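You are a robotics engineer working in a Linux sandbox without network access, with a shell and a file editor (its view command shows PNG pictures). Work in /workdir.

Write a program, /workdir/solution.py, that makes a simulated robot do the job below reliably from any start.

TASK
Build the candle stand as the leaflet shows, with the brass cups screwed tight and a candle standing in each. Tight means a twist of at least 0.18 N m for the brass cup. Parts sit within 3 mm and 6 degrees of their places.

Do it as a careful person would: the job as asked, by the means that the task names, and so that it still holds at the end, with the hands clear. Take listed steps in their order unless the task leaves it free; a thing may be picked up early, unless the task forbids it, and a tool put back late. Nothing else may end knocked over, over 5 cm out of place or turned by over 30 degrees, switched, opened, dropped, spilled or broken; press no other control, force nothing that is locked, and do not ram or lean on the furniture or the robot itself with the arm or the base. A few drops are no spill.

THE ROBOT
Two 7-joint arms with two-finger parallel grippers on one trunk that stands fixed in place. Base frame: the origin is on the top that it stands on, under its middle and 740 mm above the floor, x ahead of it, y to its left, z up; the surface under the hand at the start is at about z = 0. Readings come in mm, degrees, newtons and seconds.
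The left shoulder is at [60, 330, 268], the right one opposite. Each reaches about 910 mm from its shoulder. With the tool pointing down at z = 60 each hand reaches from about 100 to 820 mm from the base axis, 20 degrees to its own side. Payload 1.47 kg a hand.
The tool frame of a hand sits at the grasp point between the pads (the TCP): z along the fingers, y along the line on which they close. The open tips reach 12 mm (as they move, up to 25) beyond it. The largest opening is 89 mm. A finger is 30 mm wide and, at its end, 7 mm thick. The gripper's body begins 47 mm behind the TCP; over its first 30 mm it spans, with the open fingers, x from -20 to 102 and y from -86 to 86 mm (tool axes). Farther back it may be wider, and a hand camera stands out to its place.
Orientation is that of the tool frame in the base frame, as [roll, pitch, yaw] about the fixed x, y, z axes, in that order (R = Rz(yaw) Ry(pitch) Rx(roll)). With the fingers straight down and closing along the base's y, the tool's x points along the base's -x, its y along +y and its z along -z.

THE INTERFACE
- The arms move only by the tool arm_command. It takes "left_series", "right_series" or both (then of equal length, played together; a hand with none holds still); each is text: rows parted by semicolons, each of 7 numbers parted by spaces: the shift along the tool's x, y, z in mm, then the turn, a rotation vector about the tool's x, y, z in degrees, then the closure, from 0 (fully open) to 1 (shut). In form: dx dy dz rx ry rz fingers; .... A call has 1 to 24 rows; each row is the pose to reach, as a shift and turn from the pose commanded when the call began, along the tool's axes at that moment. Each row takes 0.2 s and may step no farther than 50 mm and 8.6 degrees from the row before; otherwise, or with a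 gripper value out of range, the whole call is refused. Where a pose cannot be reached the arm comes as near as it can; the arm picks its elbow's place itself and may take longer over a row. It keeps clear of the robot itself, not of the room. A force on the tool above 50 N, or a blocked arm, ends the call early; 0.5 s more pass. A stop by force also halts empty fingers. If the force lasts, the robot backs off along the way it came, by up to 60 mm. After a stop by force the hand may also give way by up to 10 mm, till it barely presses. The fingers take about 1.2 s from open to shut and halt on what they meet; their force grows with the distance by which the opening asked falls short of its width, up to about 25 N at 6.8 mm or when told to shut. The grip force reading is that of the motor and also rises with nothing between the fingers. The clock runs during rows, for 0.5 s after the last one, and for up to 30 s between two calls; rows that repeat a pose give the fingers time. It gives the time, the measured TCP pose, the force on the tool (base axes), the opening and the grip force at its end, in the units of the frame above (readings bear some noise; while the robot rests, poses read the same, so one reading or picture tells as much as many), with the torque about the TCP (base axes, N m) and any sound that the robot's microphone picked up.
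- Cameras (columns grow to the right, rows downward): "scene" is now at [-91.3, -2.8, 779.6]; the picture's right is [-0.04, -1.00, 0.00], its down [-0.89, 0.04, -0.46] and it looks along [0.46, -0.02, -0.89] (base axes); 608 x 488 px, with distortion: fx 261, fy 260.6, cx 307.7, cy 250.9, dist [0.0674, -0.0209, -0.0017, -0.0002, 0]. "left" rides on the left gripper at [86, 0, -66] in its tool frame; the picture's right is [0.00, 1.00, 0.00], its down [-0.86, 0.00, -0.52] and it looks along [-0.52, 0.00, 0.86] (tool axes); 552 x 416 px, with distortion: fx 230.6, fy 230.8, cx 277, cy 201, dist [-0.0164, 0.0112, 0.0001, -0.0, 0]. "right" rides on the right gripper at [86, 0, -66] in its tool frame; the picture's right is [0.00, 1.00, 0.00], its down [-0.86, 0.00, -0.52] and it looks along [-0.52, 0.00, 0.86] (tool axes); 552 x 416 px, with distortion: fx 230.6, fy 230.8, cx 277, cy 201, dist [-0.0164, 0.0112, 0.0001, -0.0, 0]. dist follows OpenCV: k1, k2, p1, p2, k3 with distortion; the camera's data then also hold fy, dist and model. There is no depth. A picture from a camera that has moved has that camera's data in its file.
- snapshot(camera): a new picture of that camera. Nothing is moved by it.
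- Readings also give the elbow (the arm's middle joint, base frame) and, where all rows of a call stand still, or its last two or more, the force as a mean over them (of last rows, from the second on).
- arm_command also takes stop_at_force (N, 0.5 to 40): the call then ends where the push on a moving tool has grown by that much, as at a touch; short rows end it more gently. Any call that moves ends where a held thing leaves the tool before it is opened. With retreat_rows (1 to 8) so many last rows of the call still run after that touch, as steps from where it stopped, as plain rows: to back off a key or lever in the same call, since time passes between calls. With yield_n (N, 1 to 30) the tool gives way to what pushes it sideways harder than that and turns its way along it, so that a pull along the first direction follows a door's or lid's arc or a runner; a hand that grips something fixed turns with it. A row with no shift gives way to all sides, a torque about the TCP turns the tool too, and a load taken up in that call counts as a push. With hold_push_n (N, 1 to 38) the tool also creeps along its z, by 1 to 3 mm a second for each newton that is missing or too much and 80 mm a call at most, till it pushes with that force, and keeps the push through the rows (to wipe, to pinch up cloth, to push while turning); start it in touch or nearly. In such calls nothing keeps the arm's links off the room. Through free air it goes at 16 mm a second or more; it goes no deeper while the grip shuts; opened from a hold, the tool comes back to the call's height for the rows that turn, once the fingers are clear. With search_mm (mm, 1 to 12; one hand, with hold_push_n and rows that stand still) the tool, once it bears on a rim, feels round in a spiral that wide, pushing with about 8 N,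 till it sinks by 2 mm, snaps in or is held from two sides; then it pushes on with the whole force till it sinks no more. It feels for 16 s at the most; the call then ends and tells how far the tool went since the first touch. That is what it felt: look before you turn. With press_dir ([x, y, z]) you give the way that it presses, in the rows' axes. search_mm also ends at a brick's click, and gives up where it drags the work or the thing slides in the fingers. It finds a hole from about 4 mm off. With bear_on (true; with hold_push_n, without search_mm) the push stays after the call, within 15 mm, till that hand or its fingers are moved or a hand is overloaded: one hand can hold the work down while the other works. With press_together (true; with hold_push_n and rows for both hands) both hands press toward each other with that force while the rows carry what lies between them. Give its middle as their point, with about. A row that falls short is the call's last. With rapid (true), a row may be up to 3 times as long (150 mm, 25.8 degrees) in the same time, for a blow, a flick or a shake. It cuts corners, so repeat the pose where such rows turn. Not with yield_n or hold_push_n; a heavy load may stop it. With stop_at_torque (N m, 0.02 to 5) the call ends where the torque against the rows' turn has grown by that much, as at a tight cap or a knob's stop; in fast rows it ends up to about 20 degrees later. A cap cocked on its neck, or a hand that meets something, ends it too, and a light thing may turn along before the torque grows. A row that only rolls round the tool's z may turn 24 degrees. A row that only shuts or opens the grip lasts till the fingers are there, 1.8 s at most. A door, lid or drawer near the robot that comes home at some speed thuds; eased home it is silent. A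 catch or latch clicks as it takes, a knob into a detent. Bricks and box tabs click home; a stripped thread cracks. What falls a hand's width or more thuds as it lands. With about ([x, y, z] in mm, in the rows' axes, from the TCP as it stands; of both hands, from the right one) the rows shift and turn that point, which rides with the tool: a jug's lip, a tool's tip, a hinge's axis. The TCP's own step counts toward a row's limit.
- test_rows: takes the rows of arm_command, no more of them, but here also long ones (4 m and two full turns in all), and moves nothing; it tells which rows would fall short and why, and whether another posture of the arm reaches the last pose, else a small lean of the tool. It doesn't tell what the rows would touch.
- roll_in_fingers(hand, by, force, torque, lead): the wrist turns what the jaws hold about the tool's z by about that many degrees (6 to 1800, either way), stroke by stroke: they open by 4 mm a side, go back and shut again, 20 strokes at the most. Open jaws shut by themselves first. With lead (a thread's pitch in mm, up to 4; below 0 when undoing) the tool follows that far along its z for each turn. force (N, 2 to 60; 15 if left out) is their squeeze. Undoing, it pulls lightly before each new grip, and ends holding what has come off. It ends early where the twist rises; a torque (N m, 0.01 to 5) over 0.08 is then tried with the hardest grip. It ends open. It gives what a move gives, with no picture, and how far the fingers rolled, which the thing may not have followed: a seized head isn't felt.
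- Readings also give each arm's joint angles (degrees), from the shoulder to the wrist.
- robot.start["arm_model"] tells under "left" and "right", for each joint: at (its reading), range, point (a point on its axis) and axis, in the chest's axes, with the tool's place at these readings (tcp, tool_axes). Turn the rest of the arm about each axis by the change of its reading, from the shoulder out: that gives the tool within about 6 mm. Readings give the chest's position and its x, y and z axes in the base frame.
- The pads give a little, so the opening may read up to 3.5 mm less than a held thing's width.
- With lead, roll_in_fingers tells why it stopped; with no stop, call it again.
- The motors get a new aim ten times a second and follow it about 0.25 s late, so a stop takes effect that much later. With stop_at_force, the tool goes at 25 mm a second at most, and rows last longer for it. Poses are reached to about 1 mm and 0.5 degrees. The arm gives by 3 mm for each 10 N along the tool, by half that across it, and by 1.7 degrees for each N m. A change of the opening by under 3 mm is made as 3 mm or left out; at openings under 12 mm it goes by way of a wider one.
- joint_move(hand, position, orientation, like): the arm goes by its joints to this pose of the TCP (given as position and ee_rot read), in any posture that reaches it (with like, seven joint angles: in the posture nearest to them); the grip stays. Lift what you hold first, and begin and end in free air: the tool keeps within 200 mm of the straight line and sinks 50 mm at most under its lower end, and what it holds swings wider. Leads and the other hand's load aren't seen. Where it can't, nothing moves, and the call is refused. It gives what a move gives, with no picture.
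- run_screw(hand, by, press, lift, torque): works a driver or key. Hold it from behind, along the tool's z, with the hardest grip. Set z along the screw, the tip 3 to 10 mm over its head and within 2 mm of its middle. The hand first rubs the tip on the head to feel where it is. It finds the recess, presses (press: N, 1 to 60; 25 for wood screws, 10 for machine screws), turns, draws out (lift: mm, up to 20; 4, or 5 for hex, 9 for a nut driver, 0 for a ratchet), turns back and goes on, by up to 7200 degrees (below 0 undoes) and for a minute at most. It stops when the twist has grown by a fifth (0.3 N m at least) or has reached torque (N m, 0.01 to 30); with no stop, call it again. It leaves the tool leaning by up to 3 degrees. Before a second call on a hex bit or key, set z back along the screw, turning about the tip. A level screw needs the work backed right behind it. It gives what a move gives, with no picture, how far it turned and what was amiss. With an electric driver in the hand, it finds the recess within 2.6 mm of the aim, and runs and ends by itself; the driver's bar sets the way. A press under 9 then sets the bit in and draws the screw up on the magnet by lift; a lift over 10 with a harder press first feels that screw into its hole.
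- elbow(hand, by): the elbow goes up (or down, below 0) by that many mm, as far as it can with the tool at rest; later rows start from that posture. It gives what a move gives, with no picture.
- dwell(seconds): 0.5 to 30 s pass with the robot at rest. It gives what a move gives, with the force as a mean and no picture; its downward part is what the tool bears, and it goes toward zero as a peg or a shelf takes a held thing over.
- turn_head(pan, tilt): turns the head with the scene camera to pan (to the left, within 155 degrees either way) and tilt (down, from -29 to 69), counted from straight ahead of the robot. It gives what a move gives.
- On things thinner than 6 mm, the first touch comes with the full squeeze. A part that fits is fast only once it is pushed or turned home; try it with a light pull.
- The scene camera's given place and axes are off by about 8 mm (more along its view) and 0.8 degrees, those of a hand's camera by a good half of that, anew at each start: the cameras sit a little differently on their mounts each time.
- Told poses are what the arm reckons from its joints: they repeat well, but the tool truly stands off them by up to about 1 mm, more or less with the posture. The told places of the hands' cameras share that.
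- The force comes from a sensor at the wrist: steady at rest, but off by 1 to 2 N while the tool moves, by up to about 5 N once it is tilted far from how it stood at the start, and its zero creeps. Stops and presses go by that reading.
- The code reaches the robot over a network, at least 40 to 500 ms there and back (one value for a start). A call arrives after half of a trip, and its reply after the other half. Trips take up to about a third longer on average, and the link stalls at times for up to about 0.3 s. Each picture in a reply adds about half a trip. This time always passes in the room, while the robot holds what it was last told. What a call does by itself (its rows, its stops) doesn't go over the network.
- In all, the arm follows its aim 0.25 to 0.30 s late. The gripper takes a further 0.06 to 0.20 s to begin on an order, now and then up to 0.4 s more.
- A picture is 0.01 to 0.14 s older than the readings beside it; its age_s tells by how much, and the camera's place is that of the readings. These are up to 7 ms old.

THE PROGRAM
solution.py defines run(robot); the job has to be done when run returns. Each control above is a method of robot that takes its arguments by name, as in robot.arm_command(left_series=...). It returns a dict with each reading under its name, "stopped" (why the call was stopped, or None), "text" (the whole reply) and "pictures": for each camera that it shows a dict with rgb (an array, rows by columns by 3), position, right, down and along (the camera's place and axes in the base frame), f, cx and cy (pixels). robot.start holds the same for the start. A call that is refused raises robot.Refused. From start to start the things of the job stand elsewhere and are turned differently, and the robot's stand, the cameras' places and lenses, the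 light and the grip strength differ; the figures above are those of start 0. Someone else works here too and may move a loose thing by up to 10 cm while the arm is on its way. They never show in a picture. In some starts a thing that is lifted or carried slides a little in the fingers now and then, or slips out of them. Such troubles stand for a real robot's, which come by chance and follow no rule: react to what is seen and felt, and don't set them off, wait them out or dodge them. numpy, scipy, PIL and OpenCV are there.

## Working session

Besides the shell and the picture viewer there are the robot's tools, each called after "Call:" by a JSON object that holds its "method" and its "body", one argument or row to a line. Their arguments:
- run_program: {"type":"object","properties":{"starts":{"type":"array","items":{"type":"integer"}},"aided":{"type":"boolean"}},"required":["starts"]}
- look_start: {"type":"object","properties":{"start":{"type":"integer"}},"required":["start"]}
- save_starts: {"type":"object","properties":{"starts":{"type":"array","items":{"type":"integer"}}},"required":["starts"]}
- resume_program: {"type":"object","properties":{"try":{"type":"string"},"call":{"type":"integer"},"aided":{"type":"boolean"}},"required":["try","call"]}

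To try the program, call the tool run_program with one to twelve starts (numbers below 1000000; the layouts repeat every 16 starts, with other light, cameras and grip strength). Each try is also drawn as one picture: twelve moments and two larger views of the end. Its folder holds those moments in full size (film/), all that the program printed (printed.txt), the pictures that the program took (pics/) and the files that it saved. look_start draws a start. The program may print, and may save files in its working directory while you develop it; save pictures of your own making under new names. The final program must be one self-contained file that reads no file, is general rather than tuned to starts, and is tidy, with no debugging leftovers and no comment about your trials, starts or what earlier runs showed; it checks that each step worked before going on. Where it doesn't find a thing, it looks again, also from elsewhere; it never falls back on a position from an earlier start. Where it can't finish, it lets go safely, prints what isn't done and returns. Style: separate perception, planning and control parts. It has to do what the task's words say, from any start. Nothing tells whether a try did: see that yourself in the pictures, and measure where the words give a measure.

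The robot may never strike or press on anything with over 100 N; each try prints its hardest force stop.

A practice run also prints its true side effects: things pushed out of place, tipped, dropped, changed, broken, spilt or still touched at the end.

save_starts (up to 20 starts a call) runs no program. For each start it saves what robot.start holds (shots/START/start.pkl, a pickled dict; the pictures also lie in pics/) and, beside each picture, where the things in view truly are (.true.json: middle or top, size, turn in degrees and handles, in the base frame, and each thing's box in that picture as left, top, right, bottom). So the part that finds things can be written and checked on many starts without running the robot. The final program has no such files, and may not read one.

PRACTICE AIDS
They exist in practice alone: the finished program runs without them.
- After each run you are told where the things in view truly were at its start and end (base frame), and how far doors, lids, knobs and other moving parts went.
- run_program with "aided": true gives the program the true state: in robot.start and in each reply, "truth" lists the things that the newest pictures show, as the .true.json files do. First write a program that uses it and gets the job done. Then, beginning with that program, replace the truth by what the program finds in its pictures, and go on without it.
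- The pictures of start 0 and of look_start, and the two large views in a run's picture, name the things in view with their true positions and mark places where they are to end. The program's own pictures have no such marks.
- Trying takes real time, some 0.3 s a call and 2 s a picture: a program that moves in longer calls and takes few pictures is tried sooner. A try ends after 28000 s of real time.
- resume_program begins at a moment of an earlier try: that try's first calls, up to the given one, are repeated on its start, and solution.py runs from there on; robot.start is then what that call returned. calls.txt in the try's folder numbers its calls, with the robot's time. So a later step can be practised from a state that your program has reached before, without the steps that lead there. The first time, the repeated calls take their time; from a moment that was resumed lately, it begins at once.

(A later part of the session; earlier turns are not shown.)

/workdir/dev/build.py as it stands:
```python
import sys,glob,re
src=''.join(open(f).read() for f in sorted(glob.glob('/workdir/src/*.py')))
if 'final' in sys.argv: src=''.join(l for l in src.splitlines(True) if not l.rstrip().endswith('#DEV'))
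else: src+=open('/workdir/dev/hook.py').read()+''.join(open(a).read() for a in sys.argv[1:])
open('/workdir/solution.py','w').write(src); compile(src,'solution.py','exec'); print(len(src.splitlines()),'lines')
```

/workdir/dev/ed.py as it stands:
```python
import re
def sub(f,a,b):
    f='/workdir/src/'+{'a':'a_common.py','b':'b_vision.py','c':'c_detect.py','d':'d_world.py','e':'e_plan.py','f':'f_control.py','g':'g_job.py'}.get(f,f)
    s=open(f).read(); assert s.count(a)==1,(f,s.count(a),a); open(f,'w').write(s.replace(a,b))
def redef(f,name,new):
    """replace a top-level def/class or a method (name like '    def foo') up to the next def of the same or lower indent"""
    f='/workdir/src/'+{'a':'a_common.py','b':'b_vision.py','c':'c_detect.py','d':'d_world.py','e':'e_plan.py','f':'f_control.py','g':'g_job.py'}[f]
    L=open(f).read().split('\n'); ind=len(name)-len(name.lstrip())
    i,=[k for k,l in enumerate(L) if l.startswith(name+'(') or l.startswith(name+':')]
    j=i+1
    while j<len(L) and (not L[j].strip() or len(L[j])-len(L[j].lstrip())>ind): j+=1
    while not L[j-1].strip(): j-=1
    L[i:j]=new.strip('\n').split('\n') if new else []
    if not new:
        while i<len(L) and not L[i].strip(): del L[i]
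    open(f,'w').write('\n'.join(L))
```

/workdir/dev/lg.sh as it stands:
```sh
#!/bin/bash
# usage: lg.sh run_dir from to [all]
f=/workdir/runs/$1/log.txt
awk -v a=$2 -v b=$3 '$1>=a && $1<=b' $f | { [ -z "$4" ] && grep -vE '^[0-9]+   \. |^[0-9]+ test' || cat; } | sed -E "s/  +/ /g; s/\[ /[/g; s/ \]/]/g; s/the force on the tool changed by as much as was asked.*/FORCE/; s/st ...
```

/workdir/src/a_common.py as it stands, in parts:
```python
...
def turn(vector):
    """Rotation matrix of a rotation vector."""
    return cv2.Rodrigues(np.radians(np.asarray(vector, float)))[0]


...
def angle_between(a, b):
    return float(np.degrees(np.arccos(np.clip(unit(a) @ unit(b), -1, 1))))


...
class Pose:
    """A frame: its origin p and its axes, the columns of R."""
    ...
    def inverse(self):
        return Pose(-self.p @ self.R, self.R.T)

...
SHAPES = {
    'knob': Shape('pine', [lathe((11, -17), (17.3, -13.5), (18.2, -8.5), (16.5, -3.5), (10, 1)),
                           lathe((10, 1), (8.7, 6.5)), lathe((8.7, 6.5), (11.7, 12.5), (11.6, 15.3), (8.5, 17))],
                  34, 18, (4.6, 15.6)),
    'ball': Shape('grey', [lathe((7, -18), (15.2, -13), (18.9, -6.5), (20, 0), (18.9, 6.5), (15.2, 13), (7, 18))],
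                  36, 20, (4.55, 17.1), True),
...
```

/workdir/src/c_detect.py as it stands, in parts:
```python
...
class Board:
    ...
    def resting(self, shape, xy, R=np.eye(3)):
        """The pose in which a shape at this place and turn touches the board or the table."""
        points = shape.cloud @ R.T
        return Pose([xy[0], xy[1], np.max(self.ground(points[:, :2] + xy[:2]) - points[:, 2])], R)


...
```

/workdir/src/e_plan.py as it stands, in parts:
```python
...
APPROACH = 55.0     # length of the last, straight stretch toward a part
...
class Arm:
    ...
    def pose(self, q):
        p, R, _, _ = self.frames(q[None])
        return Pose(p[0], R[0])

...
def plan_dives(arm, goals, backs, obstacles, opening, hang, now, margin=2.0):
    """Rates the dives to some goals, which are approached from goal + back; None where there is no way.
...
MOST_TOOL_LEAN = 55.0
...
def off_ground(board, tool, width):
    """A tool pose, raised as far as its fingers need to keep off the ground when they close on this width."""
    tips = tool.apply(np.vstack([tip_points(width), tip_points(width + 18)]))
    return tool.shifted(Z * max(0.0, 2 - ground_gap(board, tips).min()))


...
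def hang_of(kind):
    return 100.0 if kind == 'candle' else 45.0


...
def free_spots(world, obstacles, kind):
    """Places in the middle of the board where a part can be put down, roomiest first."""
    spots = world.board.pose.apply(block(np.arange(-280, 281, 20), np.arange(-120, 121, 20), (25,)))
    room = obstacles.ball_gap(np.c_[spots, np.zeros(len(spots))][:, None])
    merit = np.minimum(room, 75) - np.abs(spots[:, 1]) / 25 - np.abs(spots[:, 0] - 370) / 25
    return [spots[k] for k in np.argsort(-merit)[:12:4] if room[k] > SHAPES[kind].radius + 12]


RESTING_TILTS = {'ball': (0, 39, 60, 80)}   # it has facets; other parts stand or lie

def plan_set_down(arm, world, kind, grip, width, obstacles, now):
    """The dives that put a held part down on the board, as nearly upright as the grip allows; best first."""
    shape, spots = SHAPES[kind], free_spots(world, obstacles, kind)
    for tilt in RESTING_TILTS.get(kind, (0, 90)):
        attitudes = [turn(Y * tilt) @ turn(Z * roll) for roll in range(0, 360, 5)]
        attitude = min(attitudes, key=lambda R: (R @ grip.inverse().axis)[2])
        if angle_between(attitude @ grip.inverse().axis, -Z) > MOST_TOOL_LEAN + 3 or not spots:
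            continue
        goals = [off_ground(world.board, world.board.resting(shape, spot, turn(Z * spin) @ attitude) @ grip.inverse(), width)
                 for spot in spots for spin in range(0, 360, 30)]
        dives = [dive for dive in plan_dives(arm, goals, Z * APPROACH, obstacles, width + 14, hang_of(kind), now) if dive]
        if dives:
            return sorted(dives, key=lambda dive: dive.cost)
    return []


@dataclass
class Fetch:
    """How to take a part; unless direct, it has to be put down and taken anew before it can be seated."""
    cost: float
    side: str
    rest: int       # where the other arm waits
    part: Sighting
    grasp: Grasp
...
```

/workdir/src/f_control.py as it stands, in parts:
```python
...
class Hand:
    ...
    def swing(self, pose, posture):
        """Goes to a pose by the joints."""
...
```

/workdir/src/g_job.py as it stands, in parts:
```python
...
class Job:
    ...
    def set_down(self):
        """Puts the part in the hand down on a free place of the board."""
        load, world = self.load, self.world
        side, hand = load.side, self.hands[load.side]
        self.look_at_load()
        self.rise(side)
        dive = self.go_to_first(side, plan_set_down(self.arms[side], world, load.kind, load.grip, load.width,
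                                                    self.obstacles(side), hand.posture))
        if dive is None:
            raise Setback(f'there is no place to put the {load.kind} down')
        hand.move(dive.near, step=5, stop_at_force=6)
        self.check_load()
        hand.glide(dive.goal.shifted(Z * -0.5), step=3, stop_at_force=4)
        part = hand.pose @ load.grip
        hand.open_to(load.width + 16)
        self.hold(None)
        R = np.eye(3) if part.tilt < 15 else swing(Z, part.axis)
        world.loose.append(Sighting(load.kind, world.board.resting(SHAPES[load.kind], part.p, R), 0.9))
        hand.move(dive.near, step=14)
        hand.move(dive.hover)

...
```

```bash
cd /workdir/dev && python3 - <<'E'
from ed import *
redef('e','def plan_set_down','''
def plan_set_down(arm, world, kind, grip, width, obstacles, now):
    """The dives that put a held part down on the board, as nearly upright as the grip allows; best first."""
    board, spots, tool = world.board, free_spots(world, obstacles, kind), grip.inverse()

    def tool_at(spot, attitude):
        return board.resting(SHAPES[kind], spot, attitude) @ tool

    def cost(attitude):
        goal = tool_at(board.pose.p, attitude)
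        return off_ground(board, goal, width).p[2] - goal.p[2] + Pose(R=attitude).tilt / 15

    attitudes = [min((turn(Y * tilt) @ turn(Z * roll) for roll in range(0, 360, 5)), key=lambda R: (R @ tool.axis)[2])
                 for tilt in RESTING_TILTS.get(kind, (0, 90))]
    for attitude in sorted(attitudes, key=cost):
        if spots and angle_between(attitude @ tool.axis, -Z) <= MOST_TOOL_LEAN + 3:
            goals = [off_ground(board, tool_at(spot, turn(Z * spin) @ attitude), width)
                     for spot in spots for spin in range(0, 360, 30)]
            dives = list(filter(None, plan_dives(arm, goals, Z * APPROACH, obstacles, width + 14, hang_of(kind), now)))
            if dives:
                return sorted(dives, key=lambda dive: dive.cost)
    return []
''')
sub('g',"""        R = np.eye(3) if part.tilt < 15 else swing(Z, part.axis)
""","""        R = swing(Z, part.axis) if part.tilt > 15 else np.eye(3)
""")
E
python3 p2.py | sed -n '/ball on the middle/,/END/p'; grep -n "def resting" -A8 ../src/c_detect.py; python3 build.py
```

```text
ball on the middle rod
left None 0.37334585189819336
right (np.float64(25.486185115108945), False, array([ 0.  ,  0.  , 20.11]), array([0., 1., 0.]), array([-0.16,  0.48, -0.87])) 0.5155293941497803
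27 [(array([326.,  -4.,  47.]), array([ 0.5 ,  0.  , -0.87]), array([0.87, 0.  , 0.5 ]), 60), (array([327.,   1.,  47.]), array([ 0.43, -0.25, -0.87]), array([ 0.75, -0.43,  0.5 ]), 60), (array([331.,   4.,  47.]), array([ 0.25, -0.43, -0.87]), array([ 0.43, -0.75,  0.5 ]), 60)]
END
99:    def resting(self, shape, xy, R=np.eye(3)):
100-        """The pose in which a shape at this place and turn touches the board or the table."""
101-        points = shape.cloud @ R.T
102-        return Pose([xy[0], xy[1], np.max(self.ground(points[:, :2] + xy[:2]) - points[:, 2])], R)
103-
104-
105-def largest_patch(mask):
106-    count, labels, stats, _ = cv2.connectedComponentsWithStats(mask.astype(np.uint8))
107-    if count < 2:
2320 lines
```

Call:
{"method": "run_program", "body": {
  "starts": [0,3,9,13,14,15],
  "aided": true
}}

```text
start 0: the program ran to its end; ended at 682 s after 439 calls; force stops 0; side effects: none; picture: runs/012_start0/film.png
truly, at the start (base frame, mm): candle stand base middle [306.0, 33.0, 83.0], turned -91.0 degrees; pine knob middle [441.0, 206.0, 26.0], turned 90.0 degrees; white ball middle [445.0, -123.0, 27.0], turned -44.0 degrees; pine knob middle [375.0, 378.0, 26.0], turned -29.0 degrees; grey disc middle [204.0, -231.0, 16.0], turned -90.0 degrees; white ball middle [375.0, -365.0, 27.0], turned 177.0 degrees; grey disc middle [279.0, 242.0, 19.0], turned 176.0 degrees; pine knob middle [163.0, -64.0, 17.0], turned 148.0 degrees; white ball middle [112.0, 86.0, 19.0], turned -120.0 degrees; red candle middle [509.0, -199.0, 68.0], turned -91.0 degrees; red candle middle [508.0, -259.0, 68.0], turned -91.0 degrees; red candle middle [508.0, -319.0, 68.0], turned -91.0 degrees; brass cup middle [423.0, 137.0, 27.0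], turned 108.0 degrees; brass cup middle [485.0, 97.0, 27.0], turned 8.0 degrees; brass cup middle [513.0, 184.0, 27.0], turned -174.0 degrees; candle stand work board middle [391.0, 33.0, 15.0], turned -91.0 degrees
truly, at the end (base frame, mm): candle stand base middle [307.0, 32.0, 83.0], turned -91.0 degrees; pine knob middle [309.0, 132.0, 54.0], turned 97.0 degrees; white ball middle [306.0, -68.0, 89.0], turned -15.0 degrees; pine knob middle [307.0, 32.0, 54.0], turned -82.0 degrees; grey disc middle [307.0, 32.0, 137.0], turned -108.0 degrees; white ball middle [309.0, 132.0, 89.0], turned -122.0 degrees; grey disc middle [307.0, 33.0, 81.0], turned 164.0 degrees; pine knob middle [307.0, -68.0, 54.0], turned 156.0 degrees; white ball middle [307.0, 33.0, 109.0], turned 148.0 degrees; red candle middle [309.0, 132.0, 178.0], turned -76.0 degrees; red candle middle [307.0, 33.0, 218.0], turned -46.0 degrees; red candle middle [307.0, -68.0, 178.0], turned -92.0 degrees; brass cup middle [306.0, -68.0, 125.0], turned 59.0 degrees; brass cup middle [308.0, 132.0, 125.0], turned 36.0 degrees; brass cup middle [307.0, 32.0, 165.0], turned -173.0 degrees
t 682 wall 1407 cpu 57

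start 3: the program ran to its end; ended at 845 s after 490 calls; force stops 0; side effects: none; picture: runs/012_start3/film.png
truly, at the start (base frame, mm): candle stand base middle [305.0, -105.0, 83.0], turned -7.0 degrees; pine knob middle [349.0, 187.0, 26.0], turned -61.0 degrees; white ball middle [473.0, -203.0, 27.0], turned 13.0 degrees; pine knob middle [375.0, 292.0, 26.0], turned 51.0 degrees; grey disc middle [205.0, -354.0, 17.0], turned 61.0 degrees; white ball middle [419.0, -403.0, 27.0], turned 9.0 degrees; grey disc middle [204.0, 47.0, 16.0], turned -61.0 degrees; pine knob middle [100.0, 43.0, 17.0], turned 153.0 degrees; white ball middle [303.0, -370.0, 27.0], turned -163.0 degrees; red candle middle [507.0, -254.0, 68.0], turned -90.0 degrees; red candle middle [507.0, -314.0, 68.0], turned -90.0 degrees; red candle middle [507.0, -374.0, 68.0], turned -90.0 degrees; brass cup middle [487.0, 115.0, 27.0], turned -167.0 degrees; brass cup middle [377.0, -212.0, 27.0], turned -111.0 degrees; brass cup middle [507.0, -84.0, 27.0], turned -128.0 degrees; candle stand work board middle [387.0, -24.0, 15.0], turned -90.0 degrees
truly, at the end (base frame, mm): candle stand base middle [296.0, -101.0, 83.0], turned -6.0 degrees; pine knob middle [394.0, -112.0, 54.0], turned -75.0 degrees; white ball middle [295.0, -102.0, 109.0], turned -17.0 degrees; pine knob middle [196.0, -90.0, 54.0], turned -15.0 degrees; grey disc middle [296.0, -102.0, 137.0], turned 113.0 degrees; white ball middle [396.0, -112.0, 89.0], turned 64.0 degrees; grey disc middle [295.0, -102.0, 81.0], turned -19.0 degrees; pine knob middle [296.0, -102.0, 54.0], turned 134.0 degrees; white ball middle [197.0, -90.0, 89.0], turned -87.0 degrees; red candle middle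 [196.0, -90.0, 178.0], turned -81.0 degrees; red candle middle [296.0, -101.0, 218.0], turned -51.0 degrees; red candle middle [395.0, -112.0, 178.0], turned -96.0 degrees; brass cup middle [395.0, -112.0, 125.0], turned 98.0 degrees; brass cup middle [296.0, -101.0, 165.0], turned -49.0 degrees; brass cup middle [196.0, -91.0, 125.0], turned -162.0 degrees
t 845 wall 1665 cpu 67|513 the stand is not where it was

start 9: the program ran to its end; ended at 985 s after 602 calls; force stops 0; side effects: none; picture: runs/012_start9/film.png
truly, at the start (base frame, mm): candle stand base middle [167.0, -23.0, 83.0], turned 110.0 degrees; pine knob middle [324.0, -20.0, 26.0], turned -158.0 degrees; white ball middle [337.0, -229.0, 27.0], turned 60.0 degrees; pine knob middle [306.0, 312.0, 26.0], turned -172.0 degrees; grey disc middle [232.0, -450.0, 19.0], turned 84.0 degrees; white ball middle [600.0, -303.0, 19.0], turned -90.0 degrees; grey disc middle [195.0, 290.0, 19.0], turned -36.0 degrees; pine knob middle [43.0, 233.0, 17.0], turned -5.0 degrees; red candle middle [454.0, -275.0, 68.0], turned -90.0 degrees; red candle middle [454.0, -335.0, 68.0], turned -90.0 degrees; red candle middle [453.0, -395.0, 68.0], turned -90.0 degrees; brass cup middle [484.0, -53.0, 27.0], turned -10.0 degrees; brass cup middle [440.0, 40.0, 27.0], turned -173.0 degrees; brass cup middle [442.0, -173.0, 27.0], turned -113.0 degrees; candle stand leaflet middle [632.0, -24.0, 133.0], turned -90.0 degrees; candle stand work board middle [335.0, -44.0, 15.0], turned -90.0 degrees
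truly, at the end (base frame, mm): candle stand base middle [174.0, -25.0, 83.0], turned 92.0 degrees; pine knob middle [177.0, -124.0, 54.0], turned -179.0 degrees; white ball middle [178.0, -125.0, 89.0], turned 46.0 degrees; pine knob middle [171.0, 75.0, 54.0], turned 122.0 degrees; grey disc middle [174.0, -25.0, 81.0], turned 170.0 degrees; white ball middle [174.0, -25.0, 109.0], turned -26.0 degrees; grey disc middle [174.0, -24.0, 137.0], turned -94.0 degrees; pine knob middle [174.0, -25.0, 54.0], turned 40.0 degrees; white ball middle [171.0, 75.0, 89.0], turned 45.0 degrees; red candle middle [177.0, -124.0, 178.0], turned -74.0 degrees; red candle middle [174.0, -24.0, 218.0], turned -28.0 degrees; red candle middle [171.0, 76.0, 178.0], turned 31.0 degrees; brass cup middle [174.0, -25.0, 165.0], turned 48.0 degrees; brass cup middle [177.0, -125.0, 125.0], turned 145.0 degrees; brass cup middle [171.0, 75.0, 125.0], turned -76.0 degrees
t 985 wall 1935 cpu 79|336 the ball on the outer rod did not go on|474 the ball has turned in the fingers|498 the ball does not lie as it seemed to|710 the right hand did not get through (stopped in row 4 (right

start 13: the program ran to its end; ended at 1254 s after 707 calls; force stops 0; side effects: none; picture: runs/012_start13/film.png
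truly, at the start (base frame, mm): candle stand base middle [238.0, -37.0, 83.0], turned 66.0 degrees; pine knob middle [497.0, 8.0, 26.0], turned 0.0 degrees; white ball middle [381.0, -44.0, 27.0], turned -83.0 degrees; pine knob middle [340.0, 355.0, 26.0], turned 129.0 degrees; grey disc middle [223.0, -398.0, 19.0], turned -30.0 degrees; white ball middle [359.0, -337.0, 27.0], turned 8.0 degrees; grey disc middle [55.0, 85.0, 10.0], turned -100.0 degrees; pine knob middle [255.0, 256.0, 26.0], turned 168.0 degrees; white ball middle [297.0, -422.0, 27.0], turned 77.0 degrees; red candle middle [509.0, -254.0, 68.0], turned -90.0 degrees; red candle middle [510.0, -314.0, 68.0], turned -90.0 degrees; red candle middle [510.0, -374.0, 68.0], turned -90.0 degrees; brass cup middle [450.0, -131.0, 27.0], turned -40.0 degrees; brass cup middle [541.0, -107.0, 27.0], turned -156.0 degrees; brass cup middle [535.0, 72.0, 27.0], turned 136.0 degrees; candle stand work board middle [389.0, -24.0, 15.0], turned -90.0 degrees
truly, at the end (base frame, mm): candle stand base middle [239.0, -39.0, 83.0], turned 88.0 degrees; pine knob middle [234.0, -139.0, 54.0], turned -9.0 degrees; white ball middle [234.0, -139.0, 89.0], turned -113.0 degrees; pine knob middle [242.0, 60.0, 54.0], turned 70.0 degrees; grey disc middle [238.0, -40.0, 137.0], turned 42.0 degrees; white ball middle [242.0, 60.0, 89.0], turned 64.0 degrees; grey disc middle [239.0, -40.0, 81.0], turned -84.0 degrees; pine knob middle [238.0, -40.0, 54.0], turned 108.0 degrees; white ball middle [238.0, -40.0, 109.0], turned 150.0 degrees; red candle middle [235.0, -139.0, 178.0], turned -62.0 degrees; red candle middle [172.0, -275.0, 11.0], turned -24.0 degrees; red candle middle [242.0, 61.0, 178.0],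 turned -31.0 degrees; brass cup middle [235.0, -139.0, 125.0], turned -88.0 degrees; brass cup middle [239.0, -39.0, 165.0], turned 83.0 degrees; brass cup middle [242.0, 61.0, 125.0], turned -136.0 degrees
ABORTED
t 1254 wall 2171 cpu 135|699 the candle on the outer rod is not in its place|765 the candle is not where it was|892 no candle was found that a hand can take|942 no candle was found that a hand can take|993 no candle was found that a hand can take|1043 no candle was found that a hand can take|1095 no candle was found that a hand can take|1150 no candle was found that a hand can take

start 14: the program ran to its end; ended at 918 s after 594 calls; force stops 0; side effects: none; picture: runs/012_start14/film.png
truly, at the start (base frame, mm): candle stand base middle [177.0, -32.0, 79.0], turned -90.0 degrees; pine knob middle [535.0, 120.0, 26.0], turned -40.0 degrees; white ball middle [354.0, -127.0, 27.0], turned 18.0 degrees; pine knob middle [400.0, 307.0, 26.0], turned 129.0 degrees; grey disc middle [307.0, -19.0, 19.0], turned -124.0 degrees; white ball middle [435.0, -348.0, 27.0], turned -90.0 degrees; grey disc middle [327.0, 170.0, 19.0], turned 47.0 degrees; pine knob middle [88.0, 119.0, 17.0], turned -4.0 degrees; white ball middle [334.0, 68.0, 27.0], turned 52.0 degrees; red candle middle [509.0, -259.0, 68.0], turned -90.0 degrees; red candle middle [508.0, -319.0, 68.0], turned -90.0 degrees; red candle middle [508.0, -379.0, 68.0], turned -90.0 degrees; brass cup middle [494.0, -4.0, 27.0], turned 179.0 degrees; brass cup middle [537.0, -70.0, 27.0], turned 119.0 degrees; brass cup middle [397.0, -48.0, 27.0], turned 97.0 degrees; candle stand work board middle [391.0, -28.0, 15.0], turned -90.0 degrees
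truly, at the end (base frame, mm): candle stand base middle [234.0, -33.0, 83.0], turned -91.0 degrees; pine knob middle [236.0, 67.0, 54.0], turned 63.0 degrees; white ball middle [236.0, 66.0, 89.0], turned 47.0 degrees; pine knob middle [231.0, -133.0, 54.0], turned 55.0 degrees; grey disc middle [234.0, -33.0, 137.0], turned -65.0 degrees; white ball middle [234.0, -33.0, 109.0], turned 131.0 degrees; grey disc middle [234.0, -34.0, 81.0], turned 45.0 degrees; pine knob middle [233.0, -34.0, 54.0], turned -3.0 degrees; white ball middle [231.0, -134.0, 89.0], turned 22.0 degrees; red candle middle [231.0, -133.0, 178.0], turned -93.0 degrees; red candle middle [236.0, 66.0, 178.0], turned -77.0 degrees; red candle middle [234.0, -33.0, 218.0], turned -32.0 degrees; brass cup middle [231.0, -133.0, 125.0], turned 132.0 degrees; brass cup middle [234.0, -33.0, 165.0], turned -42.0 degrees; brass cup middle [236.0, 67.0, 125.0], turned 64.0 degrees
t 918 wall 1740 cpu 100|157 the right hand cannot get at the knob that way|591 the candle is not where it was|650 the candle is not where it was|706 the candle is not where it was|831 the candle is not where it was

start 15: the program ran to its end; ended at 638 s after 437 calls; force stops 0; side effects: none; picture: runs/012_start15/film.png
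truly, at the start (base frame, mm): candle stand base middle [316.0, -26.0, 83.0], turned -90.0 degrees; pine knob middle [513.0, -100.0, 26.0], turned -8.0 degrees; white ball middle [475.0, -189.0, 27.0], turned 174.0 degrees; pine knob middle [368.0, 317.0, 26.0], turned -164.0 degrees; grey disc middle [218.0, -339.0, 19.0], turned 41.0 degrees; white ball middle [561.0, -419.0, 27.0], turned -85.0 degrees; grey disc middle [313.0, 195.0, 19.0], turned 3.0 degrees; pine knob middle [154.0, 220.0, 17.0], turned 42.0 degrees; white ball middle [130.0, -87.0, 18.0], turned 23.0 degrees; red candle middle [507.0, -254.0, 68.0], turned -90.0 degrees; red candle middle [507.0, -314.0, 68.0], turned -90.0 degrees; red candle middle [507.0, -374.0, 68.0], turned -90.0 degrees; brass cup middle [496.0, 50.0, 27.0], turned -142.0 degrees; brass cup middle [397.0, 12.0, 27.0], turned -147.0 degrees; brass cup middle [444.0, -56.0, 27.0], turned 44.0 degrees; candle stand work board middle [387.0, -24.0, 15.0], turned -90.0 degrees
truly, at the end (base frame, mm): candle stand base middle [318.0, -26.0, 83.0], turned -90.0 degrees; pine knob middle [318.0, -126.0, 54.0], turned -32.0 degrees; white ball middle [318.0, 74.0, 89.0], turned -96.0 degrees; pine knob middle [317.0, 74.0, 54.0], turned 151.0 degrees; grey disc middle [318.0, -27.0, 137.0], turned 82.0 degrees; white ball middle [318.0, -27.0, 109.0], turned 36.0 degrees; grey disc middle [317.0, -27.0, 81.0], turned -25.0 degrees; pine knob middle [317.0, -27.0, 54.0], turned 26.0 degrees; white ball middle [318.0, -126.0, 89.0], turned 40.0 degrees; red candle middle [318.0, -126.0, 178.0], turned -90.0 degrees; red candle middle [318.0, 74.0, 178.0], turned -75.0 degrees; red candle middle [318.0, -26.0, 218.0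], turned -45.0 degrees; brass cup middle [318.0, -126.0, 125.0], turned -161.0 degrees; brass cup middle [318.0, -26.0, 165.0], turned 148.0 degrees; brass cup middle [318.0, 74.0, 125.0], turned 126.0 degrees
t 638 wall 1392 cpu 61
```

```bash
cd /workdir; W=230 dev/lg.sh 012_start13 660 900
```

```text
661 pic 83 r base[239, -39, 83] y88 T0 candle[510, -314, 68] y-90 T0
661 refit candle [509.9 -313.7 67.6] [0. 0. 0.] tilt 0/0 e 0.71 q 0.00
664 pic 84 r base[239, -39, 83] y88 T0 candle[510, -314, 68] y-90 T0
664 refit candle [510.3 -315.5 67.6] [0.4 -1.8 -0.] tilt 0/0 e 0.57 q 0.84
676 pic 85 r base[239, -39, 83] y88 T0 knob[234, -139, 54] y-9 T0 ball[234, -140, 89] y-113 T0 candle[233, -141, 283] y-2 T0 cup[235, -139, 125] y-88 T0
676 held candle [-7.5 0.6 41.6] [-7.7 0.6 5.6] pitch 0.0/2.6 q 0.92 at [228.7 -145.7 276.4] w 21.8 21.8
676 track [0.2 0.1 0.] [-0.2 -0.2 0.] sup 0.86 0.85 rod [234.6 -140.1 37.]
678 pic 86 r base[239, -39, 83] y88 T0 knob[234, -139, 54] y-9 T0 ball[234, -140, 89] y-113 T0 candle[239, -136, 229] y-2 T3 cup[235, -139, 125] y-88 T0
678 held candle [-8. 0.6 41.6] [-0.5 0. -0.] pitch 2.6/3.3 q 0.89 at [234. -140.8 222.5] w 21.8 21.8
678 track [0.4 0.2 0.] [-0.1 -0.3 0.] sup 0.89 0.87 rod [234.7 -140.2 37.]
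683 engage 5.3
683 pic 87 r base[239, -39, 83] y88 T0 knob[234, -139, 54] y-9 T0 ball[234, -140, 89] y-113 T0 candle[240, -135, 198] y-2 T3 cup[235, -139, 125] y-88 T0
683 held candle [-7.5 0.1 41.6] [0.5 -0.4 -0.] pitch 3.3/2.8 q 0.91 at [235.1 -139.6 192.6] w 21.8 21.8
683 track [0. 0.4 0.] [0. -0.2 0.] sup 0.90 0.94 rod [234.5 -139.9 37.]
683 off [0.4 -0.5]
685 lower: rest 17.6 of 23.0 True
688 lower: rest 17.6 of 23.0 True
691 lower: rest 17.5 of 23.0 True
694 lower: rest 17.5 of 23.0 True
699 pic 88 r base[239, -39, 83] y88 T0 knob[234, -139, 54] y-9 T0 ball[234, -140, 89] y-113 T0 cup[235, -139, 125] y-88 T0
699 track [0.2 0.2 0.] [0. -0. 0.] sup 0.66 0.23 rod [234.9 -139.7 37.]
699 rod-check candle on the outer rod q 0.00 h 2.6
699 best q 0.50 None
699 SETBACK the candle on the outer rod is not in its place
699 pic 89 r base[239, -39, 83] y88 T0 knob[234, -139, 54] y-9 T0 ball[234, -140, 89] y-113 T0 cup[235, -139, 125] y-88 T0
699 rod-check candle on the outer rod q 0.00 h 5.5
699 best q 0.50 None
709 pic 90 l base[239, -39, 83] y88 T0
711 pic 91 l base[239, -39, 83] y88 T0
714 pic 92 l base[239, -39, 83] y88 T0
718 pic 93 l base[239, -39, 83] y88 T0
720 pic 94 l base[239, -39, 83] y88 T0
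726 pic 95 l base[239, -39, 83] y88 T0
731 pic 96 r base[239, -39, 83] y88 T0
734 pic 97 r base[239, -39, 83] y88 T0
737 pic 98 r base[239, -39, 83] y88 T0
740 pic 99 r base[239, -39, 83] y88 T0
743 pic 100 r base[239, -39, 83] y88 T0
749 pic 101 r base[239, -39, 83] y88 T0
752 find_stand [0.82, 0.82] [239.4 -39.9 36.5] 0.5
752 rod-check candle on the outer rod q 0.00 h -4.5
752 best q 0.50 None
752 WORLD stand [239.4 -39.9 37.] tilt 0.0 missing [] candle[172 -276 9] T88 q0.91 candle[511 -374 68] T0 q0.78 candle[510 -253 67] T0 q0.70
752 FETCH candle [510.8 -374.1 67.8] tilt 0 right cost 0.6 lean 0 pitch 0 [0. 0. 35.9] True
765 pic 102 r base[239, -39, 83] y88 T0 candle[510, -374, 68] y-90 T0
765 refit candle [510.7 -374.3 67.8] [-0.1 -0.2 -0.] tilt 0/0 e 0.70 q 0.00
765 SETBACK the candle is not where it was
765 pic 103 r base[239, -39, 83] y88 T0 candle[510, -374, 68] y-90 T0
765 best q 0.50 None
771 pic 104 l base[239, -39, 83] y88 T0
773 pic 105 l base[239, -39, 83] y88 T0
776 pic 106 l base[239, -39, 83] y88 T0
780 pic 107 l base[239, -39, 83] y88 T0
783 pic 108 l base[239, -39, 83] y88 T0
788 pic 109 l base[239, -39, 83] y88 T0
793 pic 110 r base[239, -39, 83] y88 T0
795 pic 111 r base[239, -39, 83] y88 T0
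798 pic 112 r base[239, -39, 83] y88 T0
802 pic 113 r base[239, -39, 83] y88 T0
805 pic 114 r base[239, -39, 83] y88 T0
810 pic 115 r base[239, -39, 83] y88 T0
813 find_stand [0.82, 0.82] [239.5 -40. 36.6] 0.5
813 rod-check candle on the outer rod q 0.00 h -5.1
813 best q 0.50 None
813 WORLD stand [239.5 -40. 37.] tilt 0.0 missing [] candle[172 -276 9] T88 q0.91 candle[509 -254 68] T0 q0.73 candle[510 -374 68] T0 q0.63
813 FETCH candle [509.2 -253.6 67.6] tilt 0 right cost 0.6 lean 0 pitch 0 [0. 0. 35.9] True
826 pic 116 r base[239, -39, 83] y88 T0 candle[509, -254, 68] y-90 T0
826 refit candle [510.3 -254.5 67.6] [1.1 -0.9 -0.] tilt 0/0 e 0.72 q 0.00
828 pic 117 r base[239, -39, 83] y88 T0 candle[509, -254, 68] y-90 T0
828 refit candle [511. -254.1 67.5] [0.8 0.4 -0.] tilt 0/0 e 0.59 q 0.88
840 pic 118 r base[239, -39, 83] y88 T0 knob[234, -139, 54] y-9 T0 ball[234, -140, 89] y-113 T0 candle[234, -141, 283] y-62 T1 cup[235, -139, 125] y-88 T0
840 held candle [-1.2 0.9 35.5] [-1.5 0.9 0.] pitch 0.2/1.7 q 0.92 at [234.4 -141.5 282.] w 21.1 21.8
840 track [-0.6 0.3 0.] [-0.2 -0.2 0.] sup 0.87 0.86 rod [234.7 -139.8 37.]
842 pic 119 r base[239, -39, 83] y88 T0 knob[234, -139, 54] y-9 T0 ball[234, -140, 89] y-113 T0 candle[234, -139, 224] y-62 T2 cup[235, -139, 125] y-88 T0
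842 held candle [-1.1 0.8 35.5] [0.1 -0.1 0.] pitch 1.7/1.4 q 0.87 at [234.6 -140.1 222.9] w 21.1 21.8
842 track [0.4 0.1 0.] [-0.2 -0.3 0.] sup 0.90 0.88 rod [234.7 -140. 37.]
847 engage 5.7
847 pic 120 r base[239, -39, 83] y88 T0 knob[234, -139, 54] y-9 T0 ball[234, -140, 89] y-113 T0 candle[234, -139, 193] y-62 T1 cup[235, -139, 125] y-88 T0
847 held candle [-1.5 0.8 35.5] [-0.4 -0. 0.] pitch 1.4/2.0 q 0.82 at [234.3 -140.4 192.3] w 21.1 21.8
847 track [0.3 0.3 0.] [-0. -0.3 0.] sup 0.94 0.91 rod [234.8 -140. 37.]
847 off [-0.4 0.5]
851 lower: rest 2.5 of 23.0 True
854 pic 121 r base[239, -39, 83] y88 T0 knob[234, -139, 54] y-9 T0 ball[234, -140, 89] y-113 T0 candle[235, -139, 178] y-62 T0 cup[235, -139, 125] y-88 T0
854 track [-0. 0.3 0.] [0.1 0. 0.] sup 0.76 0.54 rod [235.6 -139.7 37.]
854 rod-check candle on the outer rod q 0.66 h -3.6
854 best q 0.66 -3.605904931892581
854 SEATED candle on the outer rod -3.6
854 FETCH candle [510.4 -373.9 67.8] tilt 0 right cost 0.5 lean 0 pitch 0 [0. 0. 35.9] True
859 pic 122 r base[239, -39, 83] y88 T0 candle[510, -374, 68] y-90 T0
859 refit candle [510.4 -373.9 67.8] [0. 0. 0.] tilt 0/0 e 0.75 q 0.00
862 pic 123 r base[239, -39, 83] y88 T0 candle[510, -374, 68] y-90 T0
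862 refit candle [511.3 -374.4 67.8] [0.9 -0.4 -0.] tilt 0/0 e 0.60 q 0.88
875 pic 124 r base[239, -39, 83] y88 T0 knob[242, 60, 54] y70 T0 ball[242, 60, 89] y64 T0 candle[242, 59, 332] y-32 T0 cup[242, 61, 125] y-136 T0
875 held candle [-6.2 0.3 40.8] [-6.4 0.3 4.9] pitch 0.1/2.1 q 0.91 at [240.2 54.8 327.1] w 21.8 21.8
875 track [-0.3 -0.8 0.] [-0.1 -0. 0.] sup 0.88 0.96 rod [242.5 59.4 37.]
878 pic 125 r base[239, -39, 83] y88 T0 knob[242, 60, 54] y70 T0 ball[242, 60, 89] y64 T0 candle[245, 64, 228] y-32 T2 cup[242, 61, 125] y-136 T0
878 held candle [-6. 0.6 40.7] [0.2 0.4 -0.] pitch 2.1/2.1 q 0.99 at [243.4 59.5 223.7] w 21.8 21.8
878 track [-0. 0. 0.] [-0.1 0. 0.] sup 0.89 0.92 rod [242.5 59.5 37.]
883 engage 5.5
883 pic 126 r base[239, -39, 83] y88 T0 knob[242, 60, 54] y70 T0 ball[242, 60, 89] y64 T0 candle[245, 64, 198] y-32 T2 cup[242, 61, 125] y-136 T0
883 held candle [-6.5 0.6 40.7] [-0.5 -0.1 -0.] pitch 2.1/2.5 q 0.94 at [243.1 58.8 192.6] w 21.8 21.8
883 track [-0.2 -0. 0.] [-0. -0. 0.] sup 0.97 0.96 rod [242.6 59.4 37.]
883 off [-0.6 -0.5]
884 lower: rest 16.6 of 23.0 True
888 lower: rest 0.5 of 23.0 False
892 pic 127 r base[239, -39, 83] y88 T0 knob[242, 60, 54] y70 T0 ball[242, 60, 89] y64 T0 candle[242, 61, 178] y-31 T0 cup[242, 61, 125] y-136 T0
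892 track [1.4 2. 0.] [0.1 0.1 0.] sup 0.76 0.73 rod [243.8 61.5 37.]
892 rod-check candle on the outer rod q 0.77 h -0.4
892 best q 0.77 -0.4215363120181622
892 SEATED candle on the outer rod -0.4
892 SETBACK no candle was found that a hand can take
900 pic 128 l base[239, -39, 83] y88 T0
```

View /workdir/runs/012_start13/film.png

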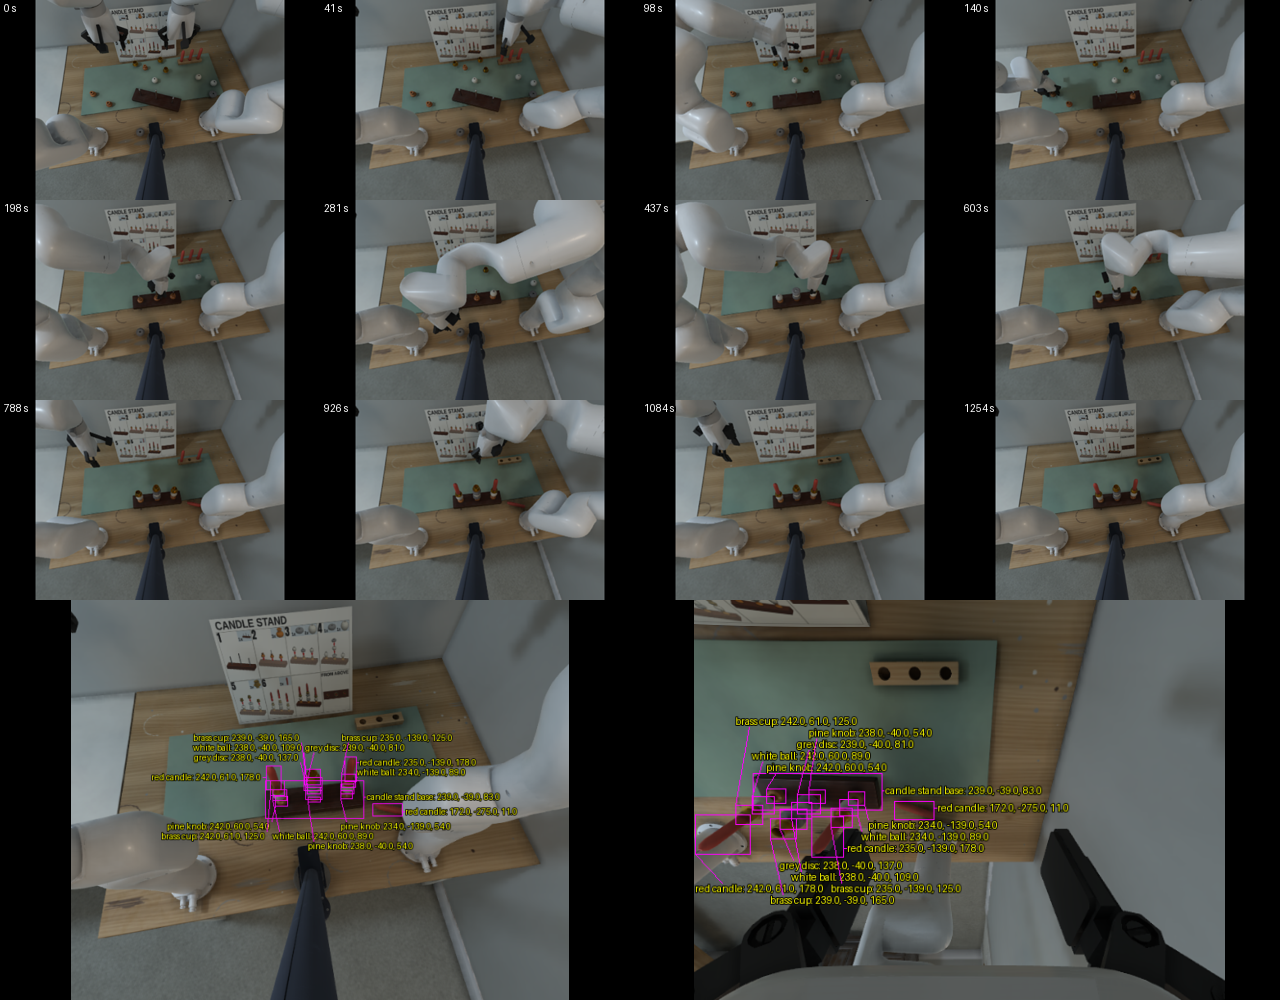

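```bash
cd /workdir && cat src/c_detect.py | sed -n '150,366p'; cat dev/h4.py dev/h8.py
```

```text
    runs = [list(run) for on, run in itertools.groupby(range(len(ys)), lambda j: closed[j]) if on]
    span = max(runs, key=len, default=[])
    if len(span) < 25:
        return Room(far, right, left, (far, 0.0, 0.0))
    return Room(far, right, left, (np.percentile(front[span], 15) - CELL, ys[span[0]], ys[span[-1]]))


def paint_share(targets, pose):
    """How much of a shape's picture has its paint."""
    total = count = 0.0
    for view, shape in targets:
        inner = pose.apply(np.vstack([piece.mean(0) + (piece[::3] - piece.mean(0)) * k
                                      for piece in shape.pieces for k in (0.45, 0.8)]))
        pixels = view.project(inner)
        seen = view.shows(pixels)
        total += sample(view.paint[shape.paint], pixels[None])[0, seen].sum()
        count += seen.sum()
    return total / max(count, 20)


BORE_LEANS = np.array([turn(Z * heading) @ turn(Y * lean) for lean in range(1, 79, 2) for heading in np.arange(0, 360, 120 / lean)])


def bore_direction(view, centre):
    """The direction from a ball's middle to the darkest spot on it, and how much darker than its rim that spot is."""
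    frames = swing(Z, unit(view.camera.p - centre)) @ BORE_LEANS
    pixels = view.project(centre + lathe((2.5, 17.1), (6.8, 17.8))[::5] @ frames.transpose(0, 2, 1))
    light = sample(view.colour[..., 0], pixels)
    depth = (np.sort(light[:, 8:], 1)[:, 2] - light[:, :8].mean(1)) * view.shows(pixels[:, :8]).all(1)
    return frames[depth.argmax(), :, 2], float(depth.max())


def facing_bore(views, pose):
    """A ball's pose, turned if its bore is not where the views should show it; and whether they show it at all."""
    way, depth = max((bore_direction(view, pose.p) for view in views), key=lambda spot: spot[1])
    if depth < 0.25:
        way, toward = pose.axis, unit(views[0].camera.p - pose.p)
        plain = abs(toward @ way) > max(0.37, 0.45 / views[0].scale(pose.p))
        if plain and views[0].shows(views[0].project(pose.p + way * np.sign(toward @ way) * 17)):
            way = unit(np.cross(toward, np.cross(way, toward)))
    way = way * np.sign(way @ pose.axis + 1e-6)
    return Pose(pose.p, swing(pose.axis, way) @ pose.R) if angle_between(way, pose.axis) > 10 else pose, depth >= 0.25


@dataclass(eq=False)
class Sighting:
    kind: str
    pose: Pose
    quality: float


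def rated_fit(targets, start, freedom, prior=None):
    """Fits a body and rates the fit by its edges and its paint."""
    pose, support = fit(targets, start, freedom, prior)
    return pose, support * min(1.0, paint_share(targets, pose) / 0.6)


def fit_part(views, kind, start, freedom, prior=None):
    """Fits a part and rates the fit. A ball's outline tells little of its axis, so that is taken from its bore."""
    shape, prior = SHAPES[kind], prior or start
    if kind == 'ball' and freedom[3:].any():
        shifts, outline = freedom * np.repeat([[1], [0]], 3, axis=0), Shape(shape.paint, shape.pieces)
        start, shown = facing_bore(views, fit([(view, outline) for view in views], start, shifts, prior)[0])
        freedom, prior = freedom if shown else shifts, Pose(prior.p, start.R)
    return rated_fit([(view, shape) for view in views], start, freedom, prior)


def appraise(views, kind, start, freedom, prior=None):
    pose, quality = fit_part(views, kind, start, freedom, prior)
    axis = -pose.axis if SHAPES[kind].two_way and pose.axis[2] < 0 else pose.axis
    return Sighting(kind, Pose(pose.p, swing(Z, axis)), quality)


def distinct(sightings):
    """The best of each group of sightings that share a place."""
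    kept = []
    for s in sorted(sightings, key=lambda s: -s.quality):
        if all(np.linalg.norm(s.pose.p - other.pose.p) > 25 for other in kept):
            kept.append(s)
    return kept


def centred(view, shape, pose, reach):
    """A pose moved over the ground, by up to about reach mm, to where the contour fits best; and how well."""
    shift, votes = best_shift(view, shape, pose, max(3.0, reach * view.scale(pose.p)))
    return Pose(view.at_height(view.project(pose.p) + shift, pose.p[2]), pose.R), votes


def leaning_axes(kind):
    """Directions in which a part's axis may come to rest."""
    leans = {'knob': (35, 70, 100, 180), 'cup': (55, 85, 110, 180), 'disc': (24,), 'candle': (90,)}[kind]
    return [turn(Z * heading) @ turn(Y * lean) @ Z for lean in leans
            for heading in (range(0, 360, 15 if kind == 'candle' else 30) if lean < 180 else (0,))]


def examine_upright(views, kind, xy, board):
    """The best fit of a part that stands upright at about xy, on the board or on the table."""
    shape, edge = SHAPES[kind], board.inside(xy)
    grounds = [z for z, possible in ((BOARD_TOP, edge > -20), (0.0, edge < 20)) if possible]
    starts = [centred(views[0], shape, Pose([*xy[:2], z + shape.height / 2]), 14)[0] for z in grounds]
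    return max((appraise(views, kind, start, leeway(10, 0.5, 0)) for start in starts), key=lambda s: s.quality)


def examine(views, kind, xy, board):
    """The pose of a loose part of this kind at about xy: upright if that explains the views, else leaning."""
    shape, view = SHAPES[kind], views[0]
    upright = examine_upright(views, kind, xy, board)
    if kind == 'ball' or upright.quality > 0.8:
        starts = [upright.pose]
    else:
        tries = [centred(view, shape, board.resting(shape, xy, swing(Z, axis)), 14) for axis in leaning_axes(kind)]
        starts = [pose for pose, _ in sorted(tries, key=lambda t: -t[1])[:3]] + [upright.pose]
    leaning = max((appraise(views, kind, s, leeway(10, 2.0, 15), board.resting(shape, s.p, s.R)) for s in starts),
                  key=lambda s: s.quality)
    if leaning.pose.tilt > 9 and leaning.quality > upright.quality + (-0.02 if kind == 'ball' else 0.05):
        return leaning
    return upright


def find_parts(views, board, wanted, kinds, look=examine):
    """The loose parts of these kinds that the views show at the places that wanted(xy) accepts."""
    found = []
    for paint in sorted({SHAPES[kind].paint for kind in kinds}):
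        scores = np.array([blob_score(view, paint) for view in views])
        for cell in peaks(np.sort(scores, axis=0)[-2:].mean(0), 0.3, 30):
            if not wanted(GRID[cell]):
                continue
            merit = scores[(slice(None),) + cell]
            order = np.argsort([-m * np.sqrt(v.scale([*GRID[cell], 22])) for m, v in zip(merit, views)])
            clear = [views[k] for k in order[:3] if merit[k] > 0.5 * merit[order[0]]]
            best = max((look(clear, kind, GRID[cell], board) for kind in SHAPES if SHAPES[kind].paint == paint),
                       key=lambda s: s.quality)
            if best.quality > 0.45 and best.kind in kinds:
                found.append(best)
    return distinct(found)


def examine_candle(views, near):
    """A candle that stands in the rack at about this pose; the rack hides its foot."""
    rack = block((-30, 30), (-30, 30), (BOARD_TOP, RACK_TOP + 4)) + near.p * (1, 1, 0)
    return appraise([view.without([rack]) for view in views], 'candle', near, leeway(5, 0.3, 0))


def standing_candles(views):
    height = RACK_TOP - RACK_DEPTH + SHAPES['candle'].height / 2
    return [examine_candle(views, Pose([*xy, height])) for xy in upright_candles(views)]


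def lying_candles(views, board):
    shape = SHAPES['candle']
    cover, seen = fused_top_view(views, ['red'], BOARD_TOP + shape.radius)
    count, labels = cv2.connectedComponents((cover > 0.4 * seen + 0.1).astype(np.uint8))
    found = []
    for patch in (GRID[labels == k].astype(np.float32) for k in range(1, count)):
        if len(patch) > 60:
            frame, _ = rectangle(patch, 0.0)
            starts = [board.resting(shape, frame.p, swing(Z, end * frame.R[:, 0])) for end in (1, -1)]
            fits = [appraise(views, 'candle', start, leeway(10, 2, 5, 10)) for start in starts]
            found.append(max(fits, key=lambda s: s.quality))
    return [s for s in found if s.quality > 0.45]


def find_held(view, tool, kind, expected):
    """How a part lies in the fingers, given how it should lie (both in tool axes); and how well that fits."""
    view = view.unshaded()
    shape, (x, y, z), still = SHAPES[kind], tool.R.T, np.zeros(3)
    start, roll = tool @ expected, 2 if kind == 'ball' else 0.5

    def freedom(across, along, lean):
        return np.array([[*x * across, *still], [*z * along, *still], [*y * 0.3, *still],
                         [*still, *y * lean], [*still, *x * roll]]).T

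    pose, quality = fit_part([view], kind, start, freedom(2, 0.15, 3))
    moved = np.linalg.norm(pose.p - start.p) > 2.2
    if quality < 0.8 or moved:
        guesses = []
        for lean in (0,) if kind == 'ball' else (0, -12, 12, -25, 25, -45, 45):
            guess = Pose(start.p, turn(y * lean) @ start.R)
            shift, votes = best_shift(view, shape, guess, 14 * view.scale(guess.p))
            ray = view.ray(view.project(guess.p) + shift)
            for keep in (x, z):
                depth = (guess.p - view.camera.p) @ keep / (ray @ keep)
                guesses.append((votes, Pose(view.camera.p + ray * depth, guess.R)))
        guesses = [guess for _, guess in sorted(guesses, key=lambda g: -g[0])[:4]] + [pose]
        slid = max((fit_part([view], kind, guess, freedom(5, 5, 10), start) for guess in guesses), key=lambda f: f[1])
        if slid[1] > quality + (0.0 if moved else 0.08):
            pose, quality = slid
    return tool.inverse() @ pose, quality


def rod_shape(rod, foot):
    length = ROD_LENGTHS[rod]
    return Shape('steel', [lathe((3.9, foot), (3.9, length - 2), (2.3, length)) + X * ROD_SPOTS[rod]])


def base_target(view, pose):
    """The base's outline, less its glossy sides where they mirror the board toward this camera."""
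    eye, half = pose.local(view.camera.p), np.array([BASE_LENGTH, BASE_WIDTH]) / 2
    mirrors = []
    for k in (0, 1):
        if -5 < abs(eye[k]) - half[k] < 0.55 * eye[2]:
            spans = [(-half[0], half[0]), (-half[1], half[1])]
            spans[k] = np.sign(eye[k]) * (half[k] + np.array([-4, 4]))
            mirrors.append(pose.apply(block(*spans, (0, -BASE_HEIGHT))))
    return view.without(mirrors), BASE


def rough_base(views):
    """The frame of the stand, roughly, from the dark patch that its base makes."""
    height = BOARD_TOP + BASE_HEIGHT
    cover, seen = fused_top_view(views, ['dark'], height)
    dark = cv2.morphologyEx((cover > 0.45 * seen + 0.1).astype(np.uint8), cv2.MORPH_OPEN, np.ones((3, 3)))
    patch = largest_patch(cv2.morphologyEx(dark, cv2.MORPH_CLOSE, np.ones((9, 9))))
    if len(patch) < 500:
        return None
    return fit([(view, BASE) for view in views], rectangle(patch, height)[0], leeway(20, 2, 0.5, 8),
               reaches=(12, 9, 6, 4))[0]
from r import *
import r
r.VERB=False
ims=[]
for a in sys.argv[1:]:
    run,ns=a.split(':'); D=load_run(run)
    for n in map(int,ns.split(',')):
        s=D['by'][n]; tool=Pose(*s['tool'])
        if s['load']:
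            v=D['cam'][s['side']].develop(shot_of(D,s),tool.p)
            kind,p,R=s['load']; g=Pose(p,R)
            f,q=find_held(v,tool,kind,g)
            ims.append(zoom(v,[(SHAPES[kind],tool@g),(SHAPES[kind],tool@f)],tool.apply(p),half=(60 if kind=='candle' else 34)*v.scale(tool.apply(p)),txt='%d %.0f/%.0f q%.2f %s'%(n,pitch_of(g),pitch_of(f),q,held_truth(s)),gain=1.2))
        else:
            w=world_of(D,s); part=min(w.loose,key=lambda l:np.linalg.norm(l.pose.p-tool.p-tool.axis*30))
            at=part.pose.p; v=w.clear_of_stand(D['cam'][s['side']].develop(shot_of(D,s),at),at); old=part.pose
            r.VERB=True; ok=w.refit(v,part); r.VERB=False
            ims.append(zoom(v,[(SHAPES[part.kind],old),(SHAPES[part.kind],part.pose)],at,half=70*v.scale(at),txt='%d %s'%(n,ok),gain=1.2))
grid(ims,3)
from r import *
import r
r.VERB=False
E=[]
for run in sorted(glob.glob('/workdir/runs/%s_start*'%sys.argv[1])):
    D=load_run(run.split('/')[-1]); out=[]; prev=None
    for s in D['shots']:
        if s['load'] and s['load'][0]==sys.argv[2]:
            t=held_truth(s); tool=Pose(*s['tool']); kind,p,R=s['load']
            if not t: continue
            g=prev or Pose(p,R)
            v=D['cam'][s['side']].develop(shot_of(D,s),tool.p)
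            f,q=find_held(v,tool,kind,g); prev=f
            d=f.p-t[0]; E.append([*d,(tool@f).tilt-t[1]])
            out.append('%d T%d/%.0f q%.2f %.1f,%.1f,%.1f'%(s['n'],t[1],(tool@f).tilt,q,*d))
        else: prev=None
    if len(sys.argv)>3: print(run[-7:],' | '.join(out))
print(np.mean(E,0).round(2),np.std(E,0).round(2),np.abs(E).max(0).round(1))
```

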